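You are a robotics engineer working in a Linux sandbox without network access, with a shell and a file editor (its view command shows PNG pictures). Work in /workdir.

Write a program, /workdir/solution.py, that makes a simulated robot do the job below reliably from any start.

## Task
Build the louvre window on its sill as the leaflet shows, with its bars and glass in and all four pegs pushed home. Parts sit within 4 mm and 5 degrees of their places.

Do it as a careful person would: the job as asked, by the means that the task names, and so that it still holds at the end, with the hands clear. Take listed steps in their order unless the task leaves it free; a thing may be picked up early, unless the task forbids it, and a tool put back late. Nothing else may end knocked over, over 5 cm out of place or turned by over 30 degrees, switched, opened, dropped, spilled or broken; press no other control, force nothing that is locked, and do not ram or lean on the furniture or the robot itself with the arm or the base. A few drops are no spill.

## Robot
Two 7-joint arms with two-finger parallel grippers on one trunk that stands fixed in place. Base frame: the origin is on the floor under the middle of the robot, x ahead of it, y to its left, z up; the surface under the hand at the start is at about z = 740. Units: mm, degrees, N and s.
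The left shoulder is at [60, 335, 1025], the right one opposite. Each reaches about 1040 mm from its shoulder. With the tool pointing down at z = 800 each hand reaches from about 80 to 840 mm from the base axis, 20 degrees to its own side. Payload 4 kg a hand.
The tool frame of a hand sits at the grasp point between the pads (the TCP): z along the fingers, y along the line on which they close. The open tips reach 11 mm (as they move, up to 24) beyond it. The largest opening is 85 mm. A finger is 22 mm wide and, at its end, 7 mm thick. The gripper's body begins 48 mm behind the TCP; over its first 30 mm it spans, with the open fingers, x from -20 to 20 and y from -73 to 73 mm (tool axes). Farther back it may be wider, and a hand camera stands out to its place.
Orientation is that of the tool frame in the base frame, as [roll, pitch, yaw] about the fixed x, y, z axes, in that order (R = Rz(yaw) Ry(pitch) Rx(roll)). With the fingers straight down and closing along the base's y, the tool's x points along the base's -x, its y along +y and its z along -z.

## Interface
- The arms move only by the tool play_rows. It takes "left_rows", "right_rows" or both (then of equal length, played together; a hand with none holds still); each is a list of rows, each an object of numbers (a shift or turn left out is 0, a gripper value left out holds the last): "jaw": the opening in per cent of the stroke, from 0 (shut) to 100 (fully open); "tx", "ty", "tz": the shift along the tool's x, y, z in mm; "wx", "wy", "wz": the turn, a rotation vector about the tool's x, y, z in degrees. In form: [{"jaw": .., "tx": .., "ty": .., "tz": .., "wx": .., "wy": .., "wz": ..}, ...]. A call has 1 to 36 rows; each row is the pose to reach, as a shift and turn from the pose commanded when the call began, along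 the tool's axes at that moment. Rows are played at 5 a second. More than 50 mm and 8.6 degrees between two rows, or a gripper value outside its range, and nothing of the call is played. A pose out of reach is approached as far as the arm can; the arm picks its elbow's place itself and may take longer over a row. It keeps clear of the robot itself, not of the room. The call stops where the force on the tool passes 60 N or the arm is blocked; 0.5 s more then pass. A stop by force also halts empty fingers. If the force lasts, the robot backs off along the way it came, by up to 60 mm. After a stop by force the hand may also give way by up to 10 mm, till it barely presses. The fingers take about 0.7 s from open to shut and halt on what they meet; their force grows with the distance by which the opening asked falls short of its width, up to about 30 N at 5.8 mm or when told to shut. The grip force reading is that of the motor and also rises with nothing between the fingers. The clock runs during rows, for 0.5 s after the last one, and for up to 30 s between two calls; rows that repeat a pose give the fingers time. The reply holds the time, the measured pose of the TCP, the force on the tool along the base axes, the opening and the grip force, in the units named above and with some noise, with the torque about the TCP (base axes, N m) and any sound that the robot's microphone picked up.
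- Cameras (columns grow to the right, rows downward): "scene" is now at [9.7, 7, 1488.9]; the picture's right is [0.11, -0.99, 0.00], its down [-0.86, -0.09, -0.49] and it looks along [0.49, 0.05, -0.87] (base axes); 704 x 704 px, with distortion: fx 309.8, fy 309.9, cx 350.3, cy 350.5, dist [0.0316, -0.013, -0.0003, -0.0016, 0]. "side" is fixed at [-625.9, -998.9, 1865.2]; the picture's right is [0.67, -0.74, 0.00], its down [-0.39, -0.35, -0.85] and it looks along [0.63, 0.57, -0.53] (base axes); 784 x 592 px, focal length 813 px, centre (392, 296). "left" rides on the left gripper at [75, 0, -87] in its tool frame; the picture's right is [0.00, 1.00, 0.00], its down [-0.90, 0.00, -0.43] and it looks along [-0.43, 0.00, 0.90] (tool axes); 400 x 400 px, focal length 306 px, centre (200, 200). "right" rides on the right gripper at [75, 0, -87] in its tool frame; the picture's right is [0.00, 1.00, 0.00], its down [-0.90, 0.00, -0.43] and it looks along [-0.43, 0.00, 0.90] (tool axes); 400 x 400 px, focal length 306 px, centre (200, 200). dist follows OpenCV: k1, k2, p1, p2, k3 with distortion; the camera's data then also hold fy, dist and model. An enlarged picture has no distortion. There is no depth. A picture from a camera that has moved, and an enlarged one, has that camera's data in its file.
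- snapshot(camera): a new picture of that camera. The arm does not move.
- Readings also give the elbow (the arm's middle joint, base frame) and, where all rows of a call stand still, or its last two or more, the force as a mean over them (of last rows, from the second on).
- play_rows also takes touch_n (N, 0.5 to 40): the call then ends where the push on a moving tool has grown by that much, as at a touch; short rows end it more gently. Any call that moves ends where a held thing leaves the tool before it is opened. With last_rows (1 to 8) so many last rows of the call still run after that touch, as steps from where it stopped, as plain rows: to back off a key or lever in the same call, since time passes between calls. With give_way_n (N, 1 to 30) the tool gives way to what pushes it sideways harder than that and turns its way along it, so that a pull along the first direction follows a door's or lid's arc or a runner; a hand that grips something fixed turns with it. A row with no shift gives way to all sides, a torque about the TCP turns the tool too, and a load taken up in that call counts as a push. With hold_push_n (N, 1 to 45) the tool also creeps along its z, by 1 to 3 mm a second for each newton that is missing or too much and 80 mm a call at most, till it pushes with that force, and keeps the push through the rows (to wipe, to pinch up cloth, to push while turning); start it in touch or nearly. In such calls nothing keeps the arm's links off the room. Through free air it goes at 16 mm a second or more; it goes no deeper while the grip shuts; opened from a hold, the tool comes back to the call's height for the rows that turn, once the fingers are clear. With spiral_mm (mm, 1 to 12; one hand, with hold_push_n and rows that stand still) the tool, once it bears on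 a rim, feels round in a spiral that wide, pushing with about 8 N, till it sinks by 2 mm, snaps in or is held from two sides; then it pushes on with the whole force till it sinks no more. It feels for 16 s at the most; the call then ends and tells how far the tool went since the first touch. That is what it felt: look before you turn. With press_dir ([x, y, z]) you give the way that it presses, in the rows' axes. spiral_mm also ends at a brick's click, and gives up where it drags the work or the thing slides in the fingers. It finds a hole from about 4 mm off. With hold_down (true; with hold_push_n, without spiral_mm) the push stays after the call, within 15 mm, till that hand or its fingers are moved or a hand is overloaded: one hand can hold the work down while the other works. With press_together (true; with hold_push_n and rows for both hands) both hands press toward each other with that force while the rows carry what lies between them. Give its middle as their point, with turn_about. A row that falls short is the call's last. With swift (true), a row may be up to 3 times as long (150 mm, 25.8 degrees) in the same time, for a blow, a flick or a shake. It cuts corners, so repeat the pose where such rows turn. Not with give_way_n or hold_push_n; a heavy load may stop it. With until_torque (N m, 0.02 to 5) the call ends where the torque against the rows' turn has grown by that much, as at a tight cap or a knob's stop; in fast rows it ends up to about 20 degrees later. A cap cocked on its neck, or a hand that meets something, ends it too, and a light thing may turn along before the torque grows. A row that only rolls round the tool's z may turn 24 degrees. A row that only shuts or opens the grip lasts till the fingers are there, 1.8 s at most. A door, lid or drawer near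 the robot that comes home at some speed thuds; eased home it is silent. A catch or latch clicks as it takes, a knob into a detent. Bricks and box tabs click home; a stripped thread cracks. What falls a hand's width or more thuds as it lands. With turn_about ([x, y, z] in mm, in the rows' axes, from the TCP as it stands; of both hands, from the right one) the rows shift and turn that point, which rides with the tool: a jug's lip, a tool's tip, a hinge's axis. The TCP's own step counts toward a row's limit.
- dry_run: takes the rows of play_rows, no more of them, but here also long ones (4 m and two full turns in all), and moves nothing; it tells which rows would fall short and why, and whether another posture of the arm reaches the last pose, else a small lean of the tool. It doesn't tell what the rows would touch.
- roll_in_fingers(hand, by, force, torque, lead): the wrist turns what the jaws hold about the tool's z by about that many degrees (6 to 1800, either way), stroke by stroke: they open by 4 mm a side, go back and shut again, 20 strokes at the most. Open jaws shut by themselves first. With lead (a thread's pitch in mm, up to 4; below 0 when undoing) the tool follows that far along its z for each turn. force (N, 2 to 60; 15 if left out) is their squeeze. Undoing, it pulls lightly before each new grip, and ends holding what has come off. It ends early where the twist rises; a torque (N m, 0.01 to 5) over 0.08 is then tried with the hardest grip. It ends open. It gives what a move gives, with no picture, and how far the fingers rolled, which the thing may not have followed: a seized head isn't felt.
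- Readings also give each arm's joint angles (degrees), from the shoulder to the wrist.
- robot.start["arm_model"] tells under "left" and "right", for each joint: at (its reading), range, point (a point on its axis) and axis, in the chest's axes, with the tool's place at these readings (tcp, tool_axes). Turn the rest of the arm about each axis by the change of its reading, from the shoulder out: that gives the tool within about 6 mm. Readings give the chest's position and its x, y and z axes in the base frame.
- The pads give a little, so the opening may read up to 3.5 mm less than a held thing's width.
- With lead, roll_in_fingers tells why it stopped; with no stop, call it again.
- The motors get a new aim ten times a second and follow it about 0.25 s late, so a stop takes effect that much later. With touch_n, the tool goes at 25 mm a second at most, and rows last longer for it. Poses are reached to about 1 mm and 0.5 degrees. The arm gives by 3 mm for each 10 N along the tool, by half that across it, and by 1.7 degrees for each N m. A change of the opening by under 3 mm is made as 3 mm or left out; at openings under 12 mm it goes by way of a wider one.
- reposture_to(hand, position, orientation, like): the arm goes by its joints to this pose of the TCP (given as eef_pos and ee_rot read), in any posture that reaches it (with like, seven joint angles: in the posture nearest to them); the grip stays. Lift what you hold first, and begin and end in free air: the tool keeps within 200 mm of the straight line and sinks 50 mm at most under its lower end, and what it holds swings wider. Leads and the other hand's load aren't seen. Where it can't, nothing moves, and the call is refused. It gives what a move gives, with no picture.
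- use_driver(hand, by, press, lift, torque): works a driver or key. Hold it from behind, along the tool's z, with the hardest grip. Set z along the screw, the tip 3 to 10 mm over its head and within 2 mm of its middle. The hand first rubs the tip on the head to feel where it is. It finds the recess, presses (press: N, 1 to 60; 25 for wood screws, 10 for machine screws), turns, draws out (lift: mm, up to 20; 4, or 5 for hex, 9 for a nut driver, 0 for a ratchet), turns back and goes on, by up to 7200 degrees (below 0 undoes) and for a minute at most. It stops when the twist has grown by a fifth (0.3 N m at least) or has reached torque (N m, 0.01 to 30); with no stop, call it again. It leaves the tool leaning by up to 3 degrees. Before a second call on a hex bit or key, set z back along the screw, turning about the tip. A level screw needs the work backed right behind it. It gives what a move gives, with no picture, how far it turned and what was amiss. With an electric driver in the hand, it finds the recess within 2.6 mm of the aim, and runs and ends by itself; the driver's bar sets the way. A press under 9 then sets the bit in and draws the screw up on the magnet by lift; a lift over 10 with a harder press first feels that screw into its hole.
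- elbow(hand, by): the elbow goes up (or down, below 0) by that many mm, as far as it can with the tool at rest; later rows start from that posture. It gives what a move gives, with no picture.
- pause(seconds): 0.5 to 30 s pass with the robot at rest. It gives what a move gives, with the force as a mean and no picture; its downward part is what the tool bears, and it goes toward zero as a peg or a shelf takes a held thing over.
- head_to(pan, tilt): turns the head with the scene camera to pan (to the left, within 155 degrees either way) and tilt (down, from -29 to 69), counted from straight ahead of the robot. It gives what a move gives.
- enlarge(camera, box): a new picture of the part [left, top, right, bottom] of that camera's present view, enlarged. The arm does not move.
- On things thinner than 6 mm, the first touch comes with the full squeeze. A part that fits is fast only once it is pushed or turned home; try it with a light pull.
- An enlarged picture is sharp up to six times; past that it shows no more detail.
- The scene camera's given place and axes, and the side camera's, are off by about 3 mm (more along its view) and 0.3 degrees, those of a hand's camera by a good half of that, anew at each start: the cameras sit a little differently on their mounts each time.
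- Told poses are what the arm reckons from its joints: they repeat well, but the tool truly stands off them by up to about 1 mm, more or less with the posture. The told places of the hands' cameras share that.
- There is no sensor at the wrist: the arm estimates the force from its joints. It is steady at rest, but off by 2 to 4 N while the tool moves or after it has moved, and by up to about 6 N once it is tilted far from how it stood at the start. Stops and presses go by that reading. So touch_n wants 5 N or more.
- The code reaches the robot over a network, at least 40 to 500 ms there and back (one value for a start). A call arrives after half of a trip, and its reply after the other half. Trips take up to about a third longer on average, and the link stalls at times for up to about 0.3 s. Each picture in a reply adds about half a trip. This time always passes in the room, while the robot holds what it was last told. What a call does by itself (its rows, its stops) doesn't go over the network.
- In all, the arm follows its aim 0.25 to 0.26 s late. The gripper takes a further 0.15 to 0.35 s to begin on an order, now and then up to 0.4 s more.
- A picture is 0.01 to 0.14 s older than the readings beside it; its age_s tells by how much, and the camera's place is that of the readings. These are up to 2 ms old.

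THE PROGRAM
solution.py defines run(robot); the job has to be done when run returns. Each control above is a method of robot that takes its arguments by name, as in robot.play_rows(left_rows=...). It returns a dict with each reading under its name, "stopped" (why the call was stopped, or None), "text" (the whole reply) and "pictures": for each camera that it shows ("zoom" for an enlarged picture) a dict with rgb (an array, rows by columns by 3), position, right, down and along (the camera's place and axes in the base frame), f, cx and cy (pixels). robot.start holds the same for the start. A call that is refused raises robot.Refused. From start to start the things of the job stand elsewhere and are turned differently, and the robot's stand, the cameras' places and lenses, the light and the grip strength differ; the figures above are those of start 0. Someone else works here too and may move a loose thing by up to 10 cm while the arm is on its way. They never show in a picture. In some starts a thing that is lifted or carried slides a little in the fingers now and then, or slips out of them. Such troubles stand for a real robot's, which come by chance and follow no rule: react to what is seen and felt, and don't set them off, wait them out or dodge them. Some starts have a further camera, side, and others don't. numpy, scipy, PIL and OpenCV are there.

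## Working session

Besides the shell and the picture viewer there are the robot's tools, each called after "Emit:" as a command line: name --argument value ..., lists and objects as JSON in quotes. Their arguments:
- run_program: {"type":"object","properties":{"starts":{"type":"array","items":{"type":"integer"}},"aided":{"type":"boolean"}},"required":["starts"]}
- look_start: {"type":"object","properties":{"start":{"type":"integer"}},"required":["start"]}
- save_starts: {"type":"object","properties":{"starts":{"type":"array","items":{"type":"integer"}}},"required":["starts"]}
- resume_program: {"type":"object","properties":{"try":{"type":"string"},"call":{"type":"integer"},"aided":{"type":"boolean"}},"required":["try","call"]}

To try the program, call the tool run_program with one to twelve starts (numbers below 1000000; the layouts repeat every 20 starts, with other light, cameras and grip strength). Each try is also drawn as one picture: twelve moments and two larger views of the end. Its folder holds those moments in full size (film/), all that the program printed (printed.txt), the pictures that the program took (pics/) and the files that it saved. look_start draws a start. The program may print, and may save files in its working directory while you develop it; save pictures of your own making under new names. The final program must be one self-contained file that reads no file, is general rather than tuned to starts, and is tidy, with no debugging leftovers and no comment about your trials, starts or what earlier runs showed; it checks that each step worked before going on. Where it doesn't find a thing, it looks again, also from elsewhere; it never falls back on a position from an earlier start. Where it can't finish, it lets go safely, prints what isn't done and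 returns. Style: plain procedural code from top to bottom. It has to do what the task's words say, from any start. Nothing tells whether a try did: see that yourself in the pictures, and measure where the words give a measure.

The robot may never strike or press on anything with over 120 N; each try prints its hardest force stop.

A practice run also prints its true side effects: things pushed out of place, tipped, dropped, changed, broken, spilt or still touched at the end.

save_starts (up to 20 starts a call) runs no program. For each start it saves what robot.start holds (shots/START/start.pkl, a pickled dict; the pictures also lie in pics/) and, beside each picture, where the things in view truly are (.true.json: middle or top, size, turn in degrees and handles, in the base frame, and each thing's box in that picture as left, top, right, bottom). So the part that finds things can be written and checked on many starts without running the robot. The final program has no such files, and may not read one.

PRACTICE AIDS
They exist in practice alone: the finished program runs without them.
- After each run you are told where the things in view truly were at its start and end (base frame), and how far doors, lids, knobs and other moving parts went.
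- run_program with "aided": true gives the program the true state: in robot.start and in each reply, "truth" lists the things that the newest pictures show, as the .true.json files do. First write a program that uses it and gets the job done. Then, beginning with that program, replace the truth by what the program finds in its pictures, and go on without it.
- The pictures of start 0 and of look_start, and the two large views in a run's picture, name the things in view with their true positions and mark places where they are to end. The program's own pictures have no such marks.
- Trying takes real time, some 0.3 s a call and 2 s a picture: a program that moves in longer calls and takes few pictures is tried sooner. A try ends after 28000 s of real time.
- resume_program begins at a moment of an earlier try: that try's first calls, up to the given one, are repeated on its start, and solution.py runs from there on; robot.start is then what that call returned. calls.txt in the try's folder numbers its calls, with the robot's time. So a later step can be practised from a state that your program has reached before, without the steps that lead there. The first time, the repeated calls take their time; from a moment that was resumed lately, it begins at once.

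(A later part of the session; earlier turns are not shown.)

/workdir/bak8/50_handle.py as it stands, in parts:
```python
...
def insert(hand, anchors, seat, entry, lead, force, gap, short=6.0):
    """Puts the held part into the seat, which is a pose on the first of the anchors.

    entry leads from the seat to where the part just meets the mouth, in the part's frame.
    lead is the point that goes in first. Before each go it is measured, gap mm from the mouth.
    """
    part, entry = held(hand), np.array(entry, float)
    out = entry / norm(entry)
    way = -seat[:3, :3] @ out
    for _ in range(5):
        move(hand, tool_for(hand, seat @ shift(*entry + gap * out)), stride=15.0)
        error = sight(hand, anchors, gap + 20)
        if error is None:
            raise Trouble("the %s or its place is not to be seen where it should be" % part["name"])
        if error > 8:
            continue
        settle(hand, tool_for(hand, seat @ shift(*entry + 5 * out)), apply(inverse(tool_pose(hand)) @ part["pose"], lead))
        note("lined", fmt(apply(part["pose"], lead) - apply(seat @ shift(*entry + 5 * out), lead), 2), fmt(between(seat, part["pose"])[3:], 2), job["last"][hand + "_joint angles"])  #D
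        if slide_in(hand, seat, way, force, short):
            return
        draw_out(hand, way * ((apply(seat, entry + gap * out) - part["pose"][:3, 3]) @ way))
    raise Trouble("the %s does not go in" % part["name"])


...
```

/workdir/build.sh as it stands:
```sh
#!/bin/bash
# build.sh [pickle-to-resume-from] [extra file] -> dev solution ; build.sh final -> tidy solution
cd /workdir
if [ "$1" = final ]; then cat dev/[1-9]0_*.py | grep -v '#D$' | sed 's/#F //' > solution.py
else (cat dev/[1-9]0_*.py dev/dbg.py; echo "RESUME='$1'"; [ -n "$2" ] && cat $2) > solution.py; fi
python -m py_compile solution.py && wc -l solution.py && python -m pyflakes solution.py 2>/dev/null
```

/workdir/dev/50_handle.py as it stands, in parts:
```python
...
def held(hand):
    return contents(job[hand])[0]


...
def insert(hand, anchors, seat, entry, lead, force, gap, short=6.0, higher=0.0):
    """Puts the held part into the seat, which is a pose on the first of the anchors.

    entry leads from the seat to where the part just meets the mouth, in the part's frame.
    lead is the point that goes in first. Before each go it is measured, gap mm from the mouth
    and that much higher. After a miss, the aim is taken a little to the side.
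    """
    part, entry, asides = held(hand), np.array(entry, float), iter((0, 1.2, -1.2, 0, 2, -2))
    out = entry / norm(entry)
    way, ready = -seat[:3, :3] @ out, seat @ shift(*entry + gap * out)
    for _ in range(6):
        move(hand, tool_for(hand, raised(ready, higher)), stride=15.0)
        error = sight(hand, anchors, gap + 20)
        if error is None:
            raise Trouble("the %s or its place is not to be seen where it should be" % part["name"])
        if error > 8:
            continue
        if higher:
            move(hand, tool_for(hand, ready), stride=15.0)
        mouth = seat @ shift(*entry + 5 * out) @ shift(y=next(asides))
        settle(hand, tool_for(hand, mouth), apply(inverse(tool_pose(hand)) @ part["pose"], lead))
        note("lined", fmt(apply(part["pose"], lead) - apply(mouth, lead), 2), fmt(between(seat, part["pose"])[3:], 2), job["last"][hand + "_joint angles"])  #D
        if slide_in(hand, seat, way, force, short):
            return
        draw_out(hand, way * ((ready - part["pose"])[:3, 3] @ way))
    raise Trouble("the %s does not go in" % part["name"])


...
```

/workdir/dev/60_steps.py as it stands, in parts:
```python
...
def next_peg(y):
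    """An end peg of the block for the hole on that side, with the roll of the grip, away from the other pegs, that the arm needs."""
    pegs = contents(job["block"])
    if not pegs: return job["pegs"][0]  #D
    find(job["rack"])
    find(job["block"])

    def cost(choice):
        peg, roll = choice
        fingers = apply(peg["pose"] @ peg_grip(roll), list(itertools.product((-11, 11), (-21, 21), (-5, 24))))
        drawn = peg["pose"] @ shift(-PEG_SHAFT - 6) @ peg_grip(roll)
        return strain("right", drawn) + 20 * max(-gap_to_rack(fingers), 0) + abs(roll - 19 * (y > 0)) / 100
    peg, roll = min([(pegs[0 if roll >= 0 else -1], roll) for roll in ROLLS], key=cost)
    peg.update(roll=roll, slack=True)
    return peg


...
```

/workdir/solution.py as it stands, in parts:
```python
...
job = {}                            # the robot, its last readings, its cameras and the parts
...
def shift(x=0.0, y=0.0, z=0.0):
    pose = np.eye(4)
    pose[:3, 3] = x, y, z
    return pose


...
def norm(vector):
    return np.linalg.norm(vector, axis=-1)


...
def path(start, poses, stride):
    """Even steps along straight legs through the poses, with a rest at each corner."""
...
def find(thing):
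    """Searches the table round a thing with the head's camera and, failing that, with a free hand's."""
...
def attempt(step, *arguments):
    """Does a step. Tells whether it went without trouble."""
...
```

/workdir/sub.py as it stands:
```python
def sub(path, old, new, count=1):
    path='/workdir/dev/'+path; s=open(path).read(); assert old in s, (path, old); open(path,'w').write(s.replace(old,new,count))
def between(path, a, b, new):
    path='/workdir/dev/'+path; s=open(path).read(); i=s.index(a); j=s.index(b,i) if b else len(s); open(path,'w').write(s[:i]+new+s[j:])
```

```bash
cd /workdir; cat dev/v.py; python dev/v.py 088_start154 149,150 600; awk '/SAVE peg1_0/,/SAVE peg2_0/' runs/088_start150/log.txt | grep "^[0-9]" | grep -v " press \|   > \|spot\|check" | cut -c1-190 | head -70
```

```text
exec(open('/workdir/dev/off.py').read())
V=load_views(sys.argv[1]); ids=[int(x) for x in sys.argv[2].split(',')]; size=int(sys.argv[3]) if len(sys.argv)>3 else 400
ims=[cv2.resize(cv2.imdecode(V[i]['rgb'],1),(size,size)) for i in ids]
for im,i in zip(ims,ids): cv2.putText(im,str(i),(5,20),0,.7,(0,255,255),2)
sheet(ims,min(4,len(ims)))
182 ==== SAVE peg1_0 call 182
190 grip head rail [1.0 0.4 -0.2] [12.3, 42.3, -27.2, 116.1, 26.8, 19.3, 27.3]
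196 stand [195, 196] [186, 16] [0.97 0.80]
196 stand after [1.00 1.00]
209 grip peg [-0.2 1.1 2.4] [-5.7, 41.9, -36.6, 125.2, 70.8, 43.6, 66.8]
210 aside [0.0 0.0 0.0] roll -10
213 STRAIN right [21.3 15.8]
219 backed [11.5 -0.4 -2.2] [-0.7 -0.3 -1.1] [-2.4, 71.3, -44.4, 44.4, 33.1, 74.3, 82.3] [456.9, 354.0, 1164.1]
219 STRAIN right [15.8]
222 sight [221, 222] [0.8 -0.6 -1.4 0.0 0.3 0.0] held [0.99] [0.99 1.00] anchors [1.00 0.99] ['[0.1 0.2 -0.1]', '[-0.0 0.1 0.0]']
222 STRAIN right [19.7]
223 STRAIN right [21.9]
224 STRAIN right [21.9]
225 lined [0.53 -0.35 0.84] [-0.34 0.10 -0.09] [46.6, 74.7, -41.3, 36.1, 54.9, 79.9, 89.8]
225 in [-12.39 -0.12 0.91 -0.34 0.10 -0.09] [-2.5 0.8 1.4]
226 in [4.94 -0.47 -0.10 -0.34 0.10 -0.09] [-1.2 1.8 1.8]
230 eased 8.8 of 0.0 lag 1.3 push 0.6 [0.0 -0.1 0.1 7.7 -1.9 -0.2] [0.0 0.0 0.0 1.0 -1.4 0.6] [45.8, 76.0, -41.0, 32.2, 54.7, 80.7, 93.6]
230 STRAIN right [24.1]
232 rolled 5.0 [-47.5 0.3 -0.2 4.7 -0.2 -0.1] [-1.3 0.4 2.7] [40.9, 70.2, -42.9, 50.8, 58.1, 68.1, 81.6]
236 eased 10.2 of 0.0 lag 0.1 push 1.0 [0.1 -0.1 -0.1 10.1 -3.1 -0.5] [-0.1 0.0 0.0 -1.0 0.5 -0.4] [40.0, 70.4, -43.0, 50.4, 58.0, 67.5, 82.7]
239 rolled 50.0 [-47.1 0.2 0.4 49.9 -0.0 0.1] [-2.3 -2.0 2.1] [13.5, 75.7, -58.2, 101.5, 147.1, 43.0, 1.7]
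243 eased 9.7 of 0.0 lag 0.4 push 0.7 [0.1 0.0 0.1 9.3 -2.2 0.0] [0.0 0.1 0.1 0.2 2.6 1.1] [12.9, 75.5, -57.8, 100.5, 146.9, 41.4, 2.4]
245 rolled 20.0 [-46.6 -0.1 -0.2 20.0 0.1 -0.0] [0.8 0.7 1.1] [29.6, 66.5, -50.0, 74.2, 76.5, 49.1, 60.5]
249 eased 10.5 of 0.0 lag 0.0 push 2.3 [0.0 -0.2 -0.1 9.9 -3.6 0.2] [0.1 0.0 -0.1 -2.4 -0.1 2.1] [28.9, 66.7, -50.1, 73.4, 76.1, 49.0, 62.0]
253 rolled 50.0 [-46.9 0.3 0.6 49.8 -0.0 -0.2] [-3.5 -1.6 3.1] [13.5, 75.8, -58.6, 101.4, 146.4, 43.3, 2.2]
257 eased 10.1 of 0.0 lag 0.6 push -0.1 [-0.1 0.0 0.0 9.5 -2.5 -0.6] [-0.1 0.1 0.1 0.2 0.6 -0.8] [12.8, 75.7, -58.2, 100.4, 146.3, 41.8, 3.0]
261 rolled 35.0 [-46.2 -0.2 0.4 34.9 -0.0 0.2] [-0.1 -0.7 3.5] [24.8, 63.5, -45.3, 90.6, 106.0, 32.0, 27.2]
265 eased 9.5 of 0.0 lag 0.6 push 2.5 [0.1 0.0 0.0 9.0 -3.1 -0.3] [0.2 -0.1 0.1 -3.0 -1.0 -0.3] [23.6, 64.0, -46.0, 89.8, 105.3, 31.8, 29.2]
269 eased 10.6 of 0.0 lag 0.1 push -0.4 [-0.1 0.0 0.0 10.0 -2.9 0.1] [-0.1 0.0 -0.2 0.7 1.3 0.4] [23.0, 64.2, -45.7, 88.8, 103.8, 30.9, 31.5]
275 inspect peg 275 [-27.7 0.4 0.0 -0.0 -0.0 -0.6] [0.76 0.52 0.78 1.00] 1.00
276 inspect peg 276 [-27.7 0.4 0.0 -0.0 -0.0 -0.6] [0.68 0.61 0.78 1.00] 1.00
276 ==== SAVE peg1_1 call 276
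282 grip peg [-0.6 1.7 3.2] [29.7, 66.2, -48.0, 71.4, 72.3, 49.0, 64.9]
288 backed [11.9 -0.4 -2.9] [-0.2 -0.6 -2.6] [2.1, 70.4, -43.5, 45.4, 41.6, 75.5, 75.0] [454.9, 321.9, 1170.0]
292 rolled 19.0 [-47.2 0.8 0.7 19.0 -0.0 -0.1] [0.3 -0.2 3.2] [31.3, 65.3, -47.2, 73.1, 72.6, 48.7, 62.0]
296 eased 10.7 of 0.0 lag -0.1 push 2.0 [0.0 0.0 0.0 9.8 -3.4 0.1] [0.0 0.0 0.0 -1.8 0.9 -1.4] [30.5, 65.7, -47.4, 72.2, 72.2, 48.7, 63.6]
298 rolled 34.0 [-46.9 0.1 -0.1 33.6 -0.1 0.1] [-0.6 -0.5 3.1] [28.0, 60.8, -39.3, 90.1, 101.1, 28.0, 27.5]
302 eased 10.9 of 0.0 lag -0.3 push 0.9 [0.0 0.0 0.0 10.4 -3.4 -0.4] [-0.3 0.0 0.1 -0.2 0.9 1.0] [27.3, 61.0, -39.0, 89.2, 100.0, 27.2, 29.5]
306 rolled 4.0 [-47.6 0.3 -0.9 4.4 -0.4 0.3] [-0.2 0.3 3.8] [41.4, 69.8, -41.6, 50.8, 56.8, 67.8, 81.9]
310 eased 10.0 of 0.0 lag 0.4 push 2.4 [0.0 0.0 0.0 9.5 -3.0 1.2] [0.2 0.1 -0.1 -2.7 1.8 -1.3] [40.8, 70.1, -41.6, 49.7, 56.6, 68.1, 83.3]
313 rolled 49.0 [-47.1 0.5 0.4 48.9 0.4 -0.2] [-0.8 -1.0 1.1] [14.5, 73.6, -56.2, 101.2, 145.4, 41.1, -0.1]
317 eased 11.2 of 0.0 lag -0.7 push 2.4 [0.1 0.0 0.1 11.2 -4.1 0.8] [0.1 -0.2 -0.1 -2.6 2.7 1.8] [13.5, 73.3, -55.8, 100.2, 145.1, 39.1, 0.8]
318 STRAIN right [20.8]
319 STRAIN right [22.5]
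320 STRAIN right [21.6]
321 rolled -2.0 [-47.0 0.1 0.1 -2.1 -0.2 -0.2] [-0.6 1.0 2.8] [45.2, 75.7, -46.8, 36.2, 60.5, 81.1, 88.3]
325 eased 10.4 of 0.0 lag 0.2 push 2.3 [0.0 0.0 0.0 9.8 -3.1 0.1] [0.0 0.0 -0.1 -1.5 2.3 -2.7] [44.9, 76.2, -46.6, 34.6, 60.4, 81.3, 89.9]
325 STRAIN right [21.4]
327 rolled 50.0 [-47.1 0.2 0.0 49.8 0.0 0.4] [-1.6 -2.6 1.8] [13.0, 76.1, -59.0, 101.8, 147.0, 43.5, 2.3]
331 eased 10.7 of 0.0 lag -0.1 push 1.3 [0.0 0.1 -0.1 10.0 -2.9 -0.4] [-0.1 0.1 0.1 -0.9 1.8 0.3] [12.3, 76.0, -58.6, 100.8, 146.7, 41.8, 3.1]
335 eased 10.8 of 0.0 lag -0.2 push 0.7 [0.0 0.0 0.0 10.2 -3.6 0.3] [-0.1 0.1 -0.1 -0.2 -0.2 0.3] [11.5, 75.9, -58.3, 99.9, 146.6, 40.1, 3.9]
341 inspect peg 341 [-26.0 0.8 0.2 -0.0 0.0 -1.1] [0.54 0.60 0.71 0.97] 1.00
342 inspect peg 342 [-26.0 0.8 0.2 -0.0 0.0 -1.1] [0.63 0.53 0.72 0.97] 0.99
342 ==== SAVE peg1_2 call 342
348 grip peg [0.0 -0.2 3.7] [29.5, 66.8, -49.0, 70.7, 72.9, 50.1, 64.7]
354 backed [11.6 -0.2 -2.7] [0.0 0.0 -1.5] [1.9, 70.1, -43.7, 46.4, 42.1, 74.9, 75.0] [453.8, 324.1, 1172.0]
356 rolled 19.0 [-47.0 0.2 -0.2 18.9 -0.0 -0.3] [-1.7 0.3 3.2] [30.8, 65.9, -48.4, 73.0, 73.4, 49.4, 62.3]
360 eased 11.1 of 0.0 lag -0.5 push 0.9 [0.0 0.0 0.0 10.1 -3.7 -0.2] [0.2 0.0 0.1 -1.1 0.3 -0.9] [30.0, 66.2, -48.5, 72.2, 73.0, 49.3, 63.9]
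362 rolled 34.0 [-47.1 0.3 0.3 34.1 -0.1 -0.2] [0.1 -2.2 3.0] [28.0, 60.6, -39.0, 90.3, 101.9, 27.3, 26.7]
371 eased 8.2 of 0.0 lag 13.9 push 14.0 [0.9 -0.3 -0.1 8.6 -2.1 -0.8] [0.4 0.2 0.0 -1.4 1.8 -0.1] [27.5, 60.8, -38.4, 89.6, 101.5, 26.2, 28.0]
377 inspect peg 377 [-39.5 0.8 0.2 -0.0 0.0 -0.6] [0.66 1.00] 0.99
378 inspect peg 378 [-39.5 0.6 0.2 -0.0 0.0 -0.3] [0.76 1.00] 1.00
378 ==== SAVE peg1_3 call 378
388 backed [11.4 -0.4 -2.8] [0.7 0.5 -2.1] [2.3, 70.1, -42.9, 45.7, 41.3, 75.1, 75.3] [453.9, 321.2, 1172.0]
417 eased 46.5 of 45.5 lag 33.2 push 33.0 [1.0 -0.2 0.0 43.7 -12.7 0.9] [0.8 -0.2 0.6 -2.8 2.3 -1.1] [32.1, 65.9, -46.0, 71.7, 78.3, 51.2, 59.0]
422 inspect peg 422 [-0.7 0.2 -0.0 -0.0 -0.0 -0.2] [1.00] 1.00
426 ==== SAVE peg2_0 call 426
```

```bash
cd /workdir; python -c "
import cv2,numpy as np
cv2.imwrite('/tmp/b.png',np.hstack([cv2.imread('runs/088_start154/ov%04d.jpg'%i) for i in(149,150)]))"; awk '/SAVE head_rail1_0/,/SAVE peg3_0/' runs/088_start143/log.txt | grep "^[0-9]" | grep -v " press \|check" | cut -c1-170 | head -70
```

```text
409 ==== SAVE head_rail1_0 call 409
410 spot sill [410] [593.6 38.6 780.0][0.00 0.00 3.76] [-0.0 0.0 -0.0 -0.0 0.0 -0.0] 0.85
414 LEANS [5.3 -5.1] [-0.4 0.2] [-0.6 0.5] [-0.7 0.5] [-0.4 0.7]
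466 spot sill [466] [593.6 38.6 780.0][0.00 0.00 3.77] [0.0 0.0 -0.0 -0.0 0.0 0.0] 0.87
470 LEANS [5.5 0.6] [5.2 0.7] [5.1 0.4] [4.9 0.1] [4.9 -0.5]
472 spot head rail [472] [372.2 62.6 772.0][-0.00 -0.00 2.78] [-0.1 -0.0 -0.0 -0.0 -0.0 0.0] 0.99
473 spot head rail [473] [372.3 62.7 772.0][-0.00 -0.00 2.77] [0.1 0.0 -0.0 -0.0 -0.0 -0.0] 1.00
475 spot head rail [475] [372.3 62.2 772.0][-0.00 -0.00 2.76] [-0.0 -0.5 -0.0 -0.0 0.0 -0.0] 1.00
477 grip head rail [-0.1 0.8 0.5] [11.7, 41.8, -30.3, 120.5, 35.7, 17.3, 19.3]
479    > play_rows ('l', '[372.4 62.3 809.9]', '[-0.2 -1.1 -1.2]', 9.6) stopped in row 5 (left hand): the held thing left the tool
480 TROUBLE the head rail slipped out of the fingers
480 time_s: 837.8
480 ==== SAVE trouble480 call 480
485 spot sill [485] [593.6 38.6 780.0][0.00 0.00 3.78] [0.0 -0.0 -0.0 -0.0 0.0 0.0] 0.85
485 inspect head rail 485 [-4.5 3.3 -1.4 0.1 0.1 0.1] [0.44 0.43] 0.11
486 spot sill [486] [593.6 38.6 780.0][0.00 0.00 3.77] [-0.0 0.0 -0.0 -0.0 0.0 -0.0] 0.86
486 inspect head rail 486 [-1.5 0.1 -4.3 -0.0 0.0 0.1] [0.44 0.45] 0.09
486 ==== SAVE head_rail1_1 call 486
487 spot bar rack [487] [519.3 -210.7 780.0][-0.00 0.00 -0.16] [-0.2 -0.0 0.0 -0.0 0.0 -0.0] 0.95
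488 spot bar rack [488] [519.5 -210.6 780.0][-0.00 0.00 -0.15] [0.2 0.0 -0.0 -0.0 0.0 0.0] 0.99
489 spot peg block [489] [490.1 -341.5 777.0][-0.00 0.00 19.71] [-1.1 -0.2 0.0 -0.0 -0.0 -0.0] 0.94
490 spot peg block [490] [490.1 -341.4 777.0][-0.00 0.00 19.71] [0.1 0.1 -0.0 -0.0 0.0 0.0] 1.00
491 spot jamb stand [491] [569.8 303.9 780.0][0.00 0.00 8.44] [0.1 -0.3 -0.0 0.0 0.0 -0.0] 0.90
492 spot jamb stand [492] [570.0 304.0 780.0][0.00 0.00 8.43] [0.2 0.1 -0.0 0.0 0.0 -0.0] 0.95
499 hunt [493, 495, 497, 499] [372.8 62.8 756.4][179.55 -0.08 93.11] 0.67
507 hunt [501, 503, 505, 507] [372.8 63.0 756.0][178.76 0.09 -86.83] 0.65
507 hunt [501, 503, 505, 507] [372.7 62.4 756.3][-0.66 0.21 -86.83] 0.66
507 recognise [372.7 62.9 756.3][179.97 -0.20 -86.93] [0.91 0.91 0.72 0.72 0.73 0.73 0.91 0.91] [1.00 0.71 0.99 0.74]
508 plan left 6 True 0 58 [372.7 62.9 766.3][179.96 -12.20 -86.92] 1
511 near [1.00 0.71 0.99 0.74 1.00]
514 seize [0.8 -0.5 -0.2 0.1 -0.0 -0.1]
514 grip head rail [0.7 0.5 2.2] [18.8, 39.1, -19.6, 120.6, 9.6, 14.9, 44.1]
517 spot sill [517] [593.5 38.7 780.0][0.00 0.00 3.79] [-0.1 0.0 -0.0 0.0 0.0 0.0] 0.86
517 ==== SAVE head_rail1_2 call 517
519 spot jamb stand [519] [569.7 303.8 780.0][0.00 0.00 8.44] [-0.3 -0.1 -0.0 0.0 0.0 0.0] 0.91
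520 spot jamb stand [520] [569.9 304.0 780.0][0.00 0.00 8.43] [0.2 0.2 -0.0 0.0 0.0 -0.0] 0.96
523 stand [522, 523] [154, 29] [0.97 0.90]
523 stand after [0.97 0.90]
524    > play_rows ('l', '[570.1 302.7 809.4]', '[-0.2 1.3 2.3]', 58.0) stopped in row 9 (left hand): TOUCH
528 reposture left [-30.1, 13.8, -25.9, 67.5, 6.1, 100.0, 156.0] [141.9, 384.2, 1434.0]
529     -> [-49.8, 20.4, -60.6, 66.8, 18.2, 102.1, 144.8] [145.0, 443.9, 1421.2] [450.3 409.8 1179.8][180.00 0.10 -150.10]
530 spot head rail [530] [570.1 302.0 812.0][-0.00 -0.00 -90.37] [0.9 -0.3 -0.0 -0.0 -0.0 -0.7] 0.97
531 spot head rail [531] [570.0 302.0 812.0][-0.00 -0.00 -90.39] [-0.0 -0.1 -0.0 -0.0 0.0 -0.0] 0.99
532 spot sill [532] [593.6 38.6 780.0][0.00 0.00 3.76] [0.1 -0.0 -0.0 -0.0 0.0 -0.0] 0.86
536 LEANS [5.3 0.6] [4.9 0.7] [4.9 0.4] [4.9 0.1] [5.4 -0.7]
538 spot head rail [538] [570.0 302.1 812.0][-0.00 -0.00 -90.36] [-0.1 -0.0 -0.0 -0.0 -0.0 0.0] 0.98
539 spot head rail [539] [570.1 302.2 812.0][-0.00 -0.00 -90.38] [-0.0 0.1 -0.0 -0.0 0.0 -0.0] 0.99
541 spot head rail [541] [569.7 302.6 812.0][-0.00 -0.00 -90.33] [-0.5 -0.4 -0.0 -0.0 -0.0 0.1] 0.94
543 grip head rail [-0.2 0.9 2.4] [-20.9, 60.8, -50.4, 75.2, 40.8, 75.8, 148.6]
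551 sight [550, 551] [-1.3 -0.4 6.4 0.0 -0.0 0.2] held [0.98] [0.98 0.98] anchors [0.00 0.83 0.00 0.72 0.00 0.77] ['[0.0 0.0 0.0]', '[-0.1 -0.0 0.3]']
552 lined [0.15 -0.41 0.16] [0.01 -0.08 -0.20] [7.6, 38.3, -37.8, 58.1, 13.5, 81.9, 48.0]
552 in [0.08 -0.42 12.16 0.01 -0.08 -0.20] [-1.4 0.1 -3.0]
553 in [0.46 -0.75 -4.04 0.11 -0.08 -0.20] [-0.5 1.6 -4.3]
555 in [0.23 0.00 17.56 0.11 0.22 0.03] [-3.0 0.9 -2.8]
556    > play_rows ('l', '[564.6 36.2 1023.3]', '[-1.9 0.7 -1.1]', 58.0) stopped in row 12 (left hand): TOUCH
557 in [-0.22 -0.57 0.26 0.00 0.61 -0.05] [-1.9 0.9 -1.3]
558 in [0.77 -0.57 1.76 0.01 0.31 0.01] [0.8 0.7 -4.7]
559    > play_rows ('l', '[561.0 36.0 1022.9]', '[0.1 0.8 -1.9]', 58.0) stopped in row 4 (left hand): TOUCH
560 in [0.57 -0.55 -0.14 0.01 0.02 -0.02] [0.1 1.1 -2.4]
564 spot sill [564] [593.6 38.6 780.0][0.00 0.00 3.77] [-0.0 0.0 -0.0 -0.0 0.0 0.0] 0.87
564 inspect head rail 564 [0.8 -0.6 -0.5 -0.0 0.0 0.1] [0.99] 0.98
565 spot bar rack [565] [519.3 -210.7 780.0][-0.00 0.00 -0.17] [-0.2 -0.0 -0.0 -0.0 0.0 -0.0] 0.93
566 spot bar rack [566] [519.5 -210.7 780.0][-0.00 0.00 -0.16] [0.2 0.0 -0.0 -0.0 0.0 0.0] 0.99
567 spot peg block [567] [490.0 -341.5 777.0][-0.00 0.00 19.72] [-0.1 -0.0 0.0 -0.0 -0.0 0.0] 0.93
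568 spot peg block [568] [490.0 -341.5 777.0][-0.00 0.00 19.70] [-0.0 -0.1 -0.0 -0.0 -0.0 -0.0] 1.00
568 ==== SAVE peg3_0 call 568
```

View /tmp/b.png

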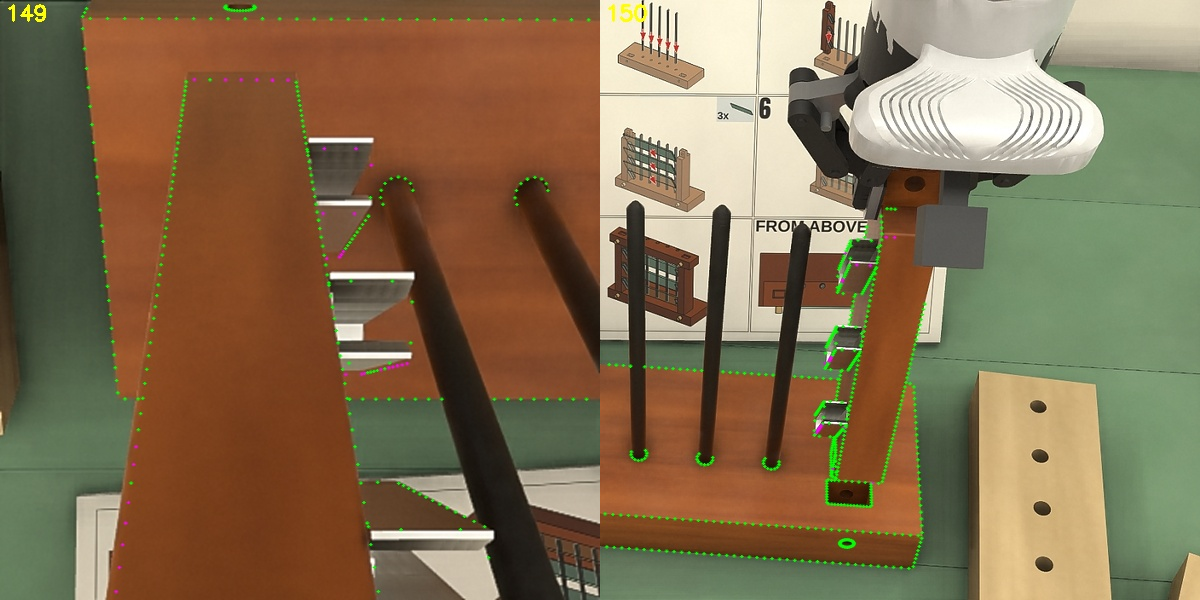

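```bash
cd /workdir; python - <<'E'
import sys; sys.path.insert(0,'/workdir')
from sub import *
sub('50_handle.py','''    part, entry, asides = held(hand), np.array(entry, float), iter((0, 1.2, -1.2, 0, 2, -2))
    out = entry / norm(entry)
''','''    part, entry = held(hand), np.array(entry, float)
    out, angles = entry / norm(entry), job["random"].uniform(0, 2 * np.pi) + 2.5 * np.arange(6)
    asides = iter(np.c_[np.cos(angles), np.sin(angles)] @ [(0, 1, 0), np.cross((0, 1, 0), out)] * np.c_[[0, 1.4, 1.4, 1.6, 1.8, 2]])
''')
sub('50_handle.py','mouth = seat @ shift(*entry + 5 * out) @ shift(y=next(asides))','mouth = seat @ shift(*entry + 5 * out + next(asides))')
sub('50_handle.py','After a miss, the aim is taken a little to the side.','After each miss, the aim is taken a little to another side.')
E
python - <<'E'
import numpy as np
for entry in ((0,0,29.),(-8.,0,0)):
    out=np.array(entry)/np.linalg.norm(entry); angles=1+2.5*np.arange(6)
    print(np.round(np.c_[np.cos(angles), np.sin(angles)] @ [(0, 1, 0), np.cross((0, 1, 0), out)] * np.c_[[0, 1.4, 1.4, 1.6, 1.8, 2]],2).tolist())
E
./build.sh final; grep -n "note(\|draw(\|dev_\|DBG\|#D\|#F\|fmt(\|open(\|pickle" solution.py; grep -n "#" solution.py | cut -c1-170; sed -n 1,34p dev/20_vision.py; sed -n '/^def match_edges/,/^def support/p' dev/20_vision.py; awk 'length>140' solution.py | wc -l; python - <<'E'
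import ast,re
s=open('/workdir/solution.py').read(); t=ast.parse(s)
names=[n.name for n in t.body if isinstance(n,(ast.FunctionDef,ast.ClassDef))]+[x.id for n in t.body if isinstance(n,ast.Assign) for tg in n.targets for x in ast.walk(tg) if isinstance(x,ast.Name)]
print([n for n in names if len(re.findall(r'\b'+n+r'\b',s))<2])
E
```

```text
[[0.0, 0.0, 0.0], [-0.49, -1.31, 0.0], [-0.39, 1.34, 0.0], [1.28, -0.96, 0.0], [-1.8, 0.01, 0.0], [1.61, 1.19, 0.0]]
[[0.0, 0.0, 0.0], [0.0, -1.31, -0.49], [0.0, 1.34, -0.39], [0.0, -0.96, 1.28], [0.0, 0.01, -1.8], [0.0, 1.19, 1.61]]
1886 solution.py
1818:def withdraw():
15:CLEAR = 1090.0                      # an empty hand at this height passes over everything
20:PARKED = [-50.0, 21.0, -61.0, 66.0, 19.0, 103.0, 144.0]     # the joints of an arm with its elbow out
21:WRIST = 309.5                       # from the grasp point back to the wrist
23:FRAME_X = -33.0                     # the plane of the jambs and the head rail, on the sill
28:BAR_SWAY = 6.0                      # how far the top of a bar can lean, for the play in its hole
32:ROLLS = (0, -10, 10, -19, 19, -27, 27)  # how far the hand may be rolled about a peg
34:# Slack: how far a thing may be off, along and about its own axes (mm, degrees).
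38:# Where a part is looked for in the fingers: how far it has slid down, and with what slack.
41:# The ways in which each kind of part may stand in its seat: how far out to the front, and with what play.
50:# Colours, as log(red / green) and log(blue / green) beyond those of the table.
53:job = {}                            # the robot, its last readings, its cameras and the parts
64:# ---------------------------------------------------------------- geometry
117:# ---------------------------------------------------------------- models of the parts
118:# A model has solid boxes that hide what lies behind them, sharp edges (points with
119:# their directions), round pieces whose outline depends on the view, and spots of colour.
235:# For each kind of part: the hand that fits it, that tool's pose in the part's frame, and the width gripped.
262:# ---------------------------------------------------------------- pictures
583:# ---------------------------------------------------------------- motion
834:# ---------------------------------------------------------------- finding things
993:# ---------------------------------------------------------------- handling parts
1150:# ---------------------------------------------------------------- bars, jambs and glass
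1200:# ---------------------------------------------------------------- the head rail
1282:    # The jambs have as much play as the bars, so the rail can go to meet those while it is on the tenons.
1293:# ---------------------------------------------------------------- pegs
1448:# ---------------------------------------------------------------- parts that went astray
1450:# The core of each kind of part: a box, as its pose (x along its length) and half its size, and its colour.
1458:MEETING = np.array([370.0, 0.0, 1150.0])    # where a part goes from hand to hand
1806:# ---------------------------------------------------------------- the job

# ---------------------------------------------------------------- pictures

def lens_pose(camera):
    """Where a camera is told to be now."""
    return job["scene"]["told"] if camera == "scene" else tool_pose(camera) @ job[camera]["on_tool"]


def told_pose(picture):
    pose = shift(*picture["position"])
    pose[:3, :3] = Rotation.from_matrix(np.c_[picture["right"], picture["down"], picture["along"]]).as_matrix()
    return pose


def develop(rgb):
    """Linear light, in which edges lie true, and log brightness, in which shadows matter little."""
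    rgb = rgb.astype(np.float32)
    shade = np.log(cv2.GaussianBlur(rgb, (0, 0), 1.0) + 12)
    slopes = [cv2.Sobel(shade, cv2.CV_32F, *way) / 8 for way in ((1, 0), (0, 1))]
    return {"light": cv2.GaussianBlur((rgb + 12) ** GAMMA, (0, 0), 0.8), "size": len(rgb), "slopes": slopes,
            "tints": shade[..., ::2] - shade[..., 1:2],
            "grain": max(0.002, float(np.median(norm(slopes[0][::3, ::3]))))}


def set_up_cameras():
    for camera in ("scene",) + HANDS:
        picture = job["last"]["pictures"][camera]
        job[camera] = {"told": told_pose(picture), "f": picture["f"], "size": picture["rgb"].shape[0],
                       "centre": np.array([picture["cx"], picture["cy"]]), "mount": np.eye(4)}
        if camera in HANDS:
            tool = tool_pose(camera)
            job[camera].update(pose=tool, model=model([]), trail=[], on_tool=inverse(tool) @ told_pose(picture))


def match_edges(view, part, reach, contrast=3):
    """Looks to both sides of the part's outline for the picture's edges, reach mm far.

    Gives the outline's points in the part's frame, the way in space that each is measured
    along, and how far that way the picture's edge lies (nan where there is none).
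    """
    edges = outline(view, part)
    if len(edges) == 0:
        return np.zeros((0, 3)), np.zeros((0, 3)), np.zeros(0)
    points = apply(part["pose"], edges[:, :3])
    pixels = project(view, points)
    along = project(view, points + 0.1 * edges[:, 3:] @ part["pose"][:3, :3].T) - pixels
    along /= norm(along)[:, None] + 1e-9
    across = np.c_[-along[:, 1], along[:, 0]]
    seen = apply(inverse(view["pose"]), points)
    scale = view["f"] / seen[:, 2]
    width = max(reach * np.median(scale), 2.0)
    steps = np.arange(-np.ceil(width) - 1, np.ceil(width) + 1.1, 0.5)
    grid = pixels[:, None] + steps[None, :, None] * across[:, None]
    profile = sum(sample(view["light"], grid + k * along[:, None]) for k in (-2, 0, 2))
    profile /= GAMMA * np.exp(np.log(profile).mean(1, keepdims=True))
    slope, steps = norm(profile[:, 2:] - profile[:, :-2]), steps[1:-1]
    before, peak, after = slope[:, :-2], slope[:, 1:-1], slope[:, 2:]
    merit = np.sqrt(peak) * ((peak >= before) & (peak > after) & (peak > contrast * view["grain"]))
    merit *= np.exp(-(steps[1:-1] / width) ** 2)
    best = np.arange(len(points)), merit.argmax(1)
    bend = np.minimum(before[best] - 2 * peak[best] + after[best], -1e-9)
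    offset = steps[1:-1][best[1]] + 0.25 * (before[best] - after[best]) / bend
    way = np.c_[across, -(across * seen[:, :2]).sum(1) / seen[:, 2]] @ view["pose"][:3, :3].T
    return edges[:, :3], way, np.where(merit[best] > 0, offset / scale, np.nan)


def support(views, *parts):
1
['run']
```

```bash
cd /workdir; python - <<'E'
import sys; sys.path.insert(0,'/workdir')
from sub import *
sub('60_steps.py','''    find(job["rack"])
    find(job["block"])
''','''    attempt(find, job["rack"])
    find(job["block"])
''')
E
./build.sh final; awk 'length>140' solution.py; mkdir -p bak11; cp dev/*.py bak11/; cp solution.py bak11/final.py
```

```text
1886 solution.py
            cv2.polylines(edges, list(strokes.astype(np.int32)), False, 0, int(2 + 2 * view["f"] / norm(between(view["pose"], other["pose"])[:3])))
```

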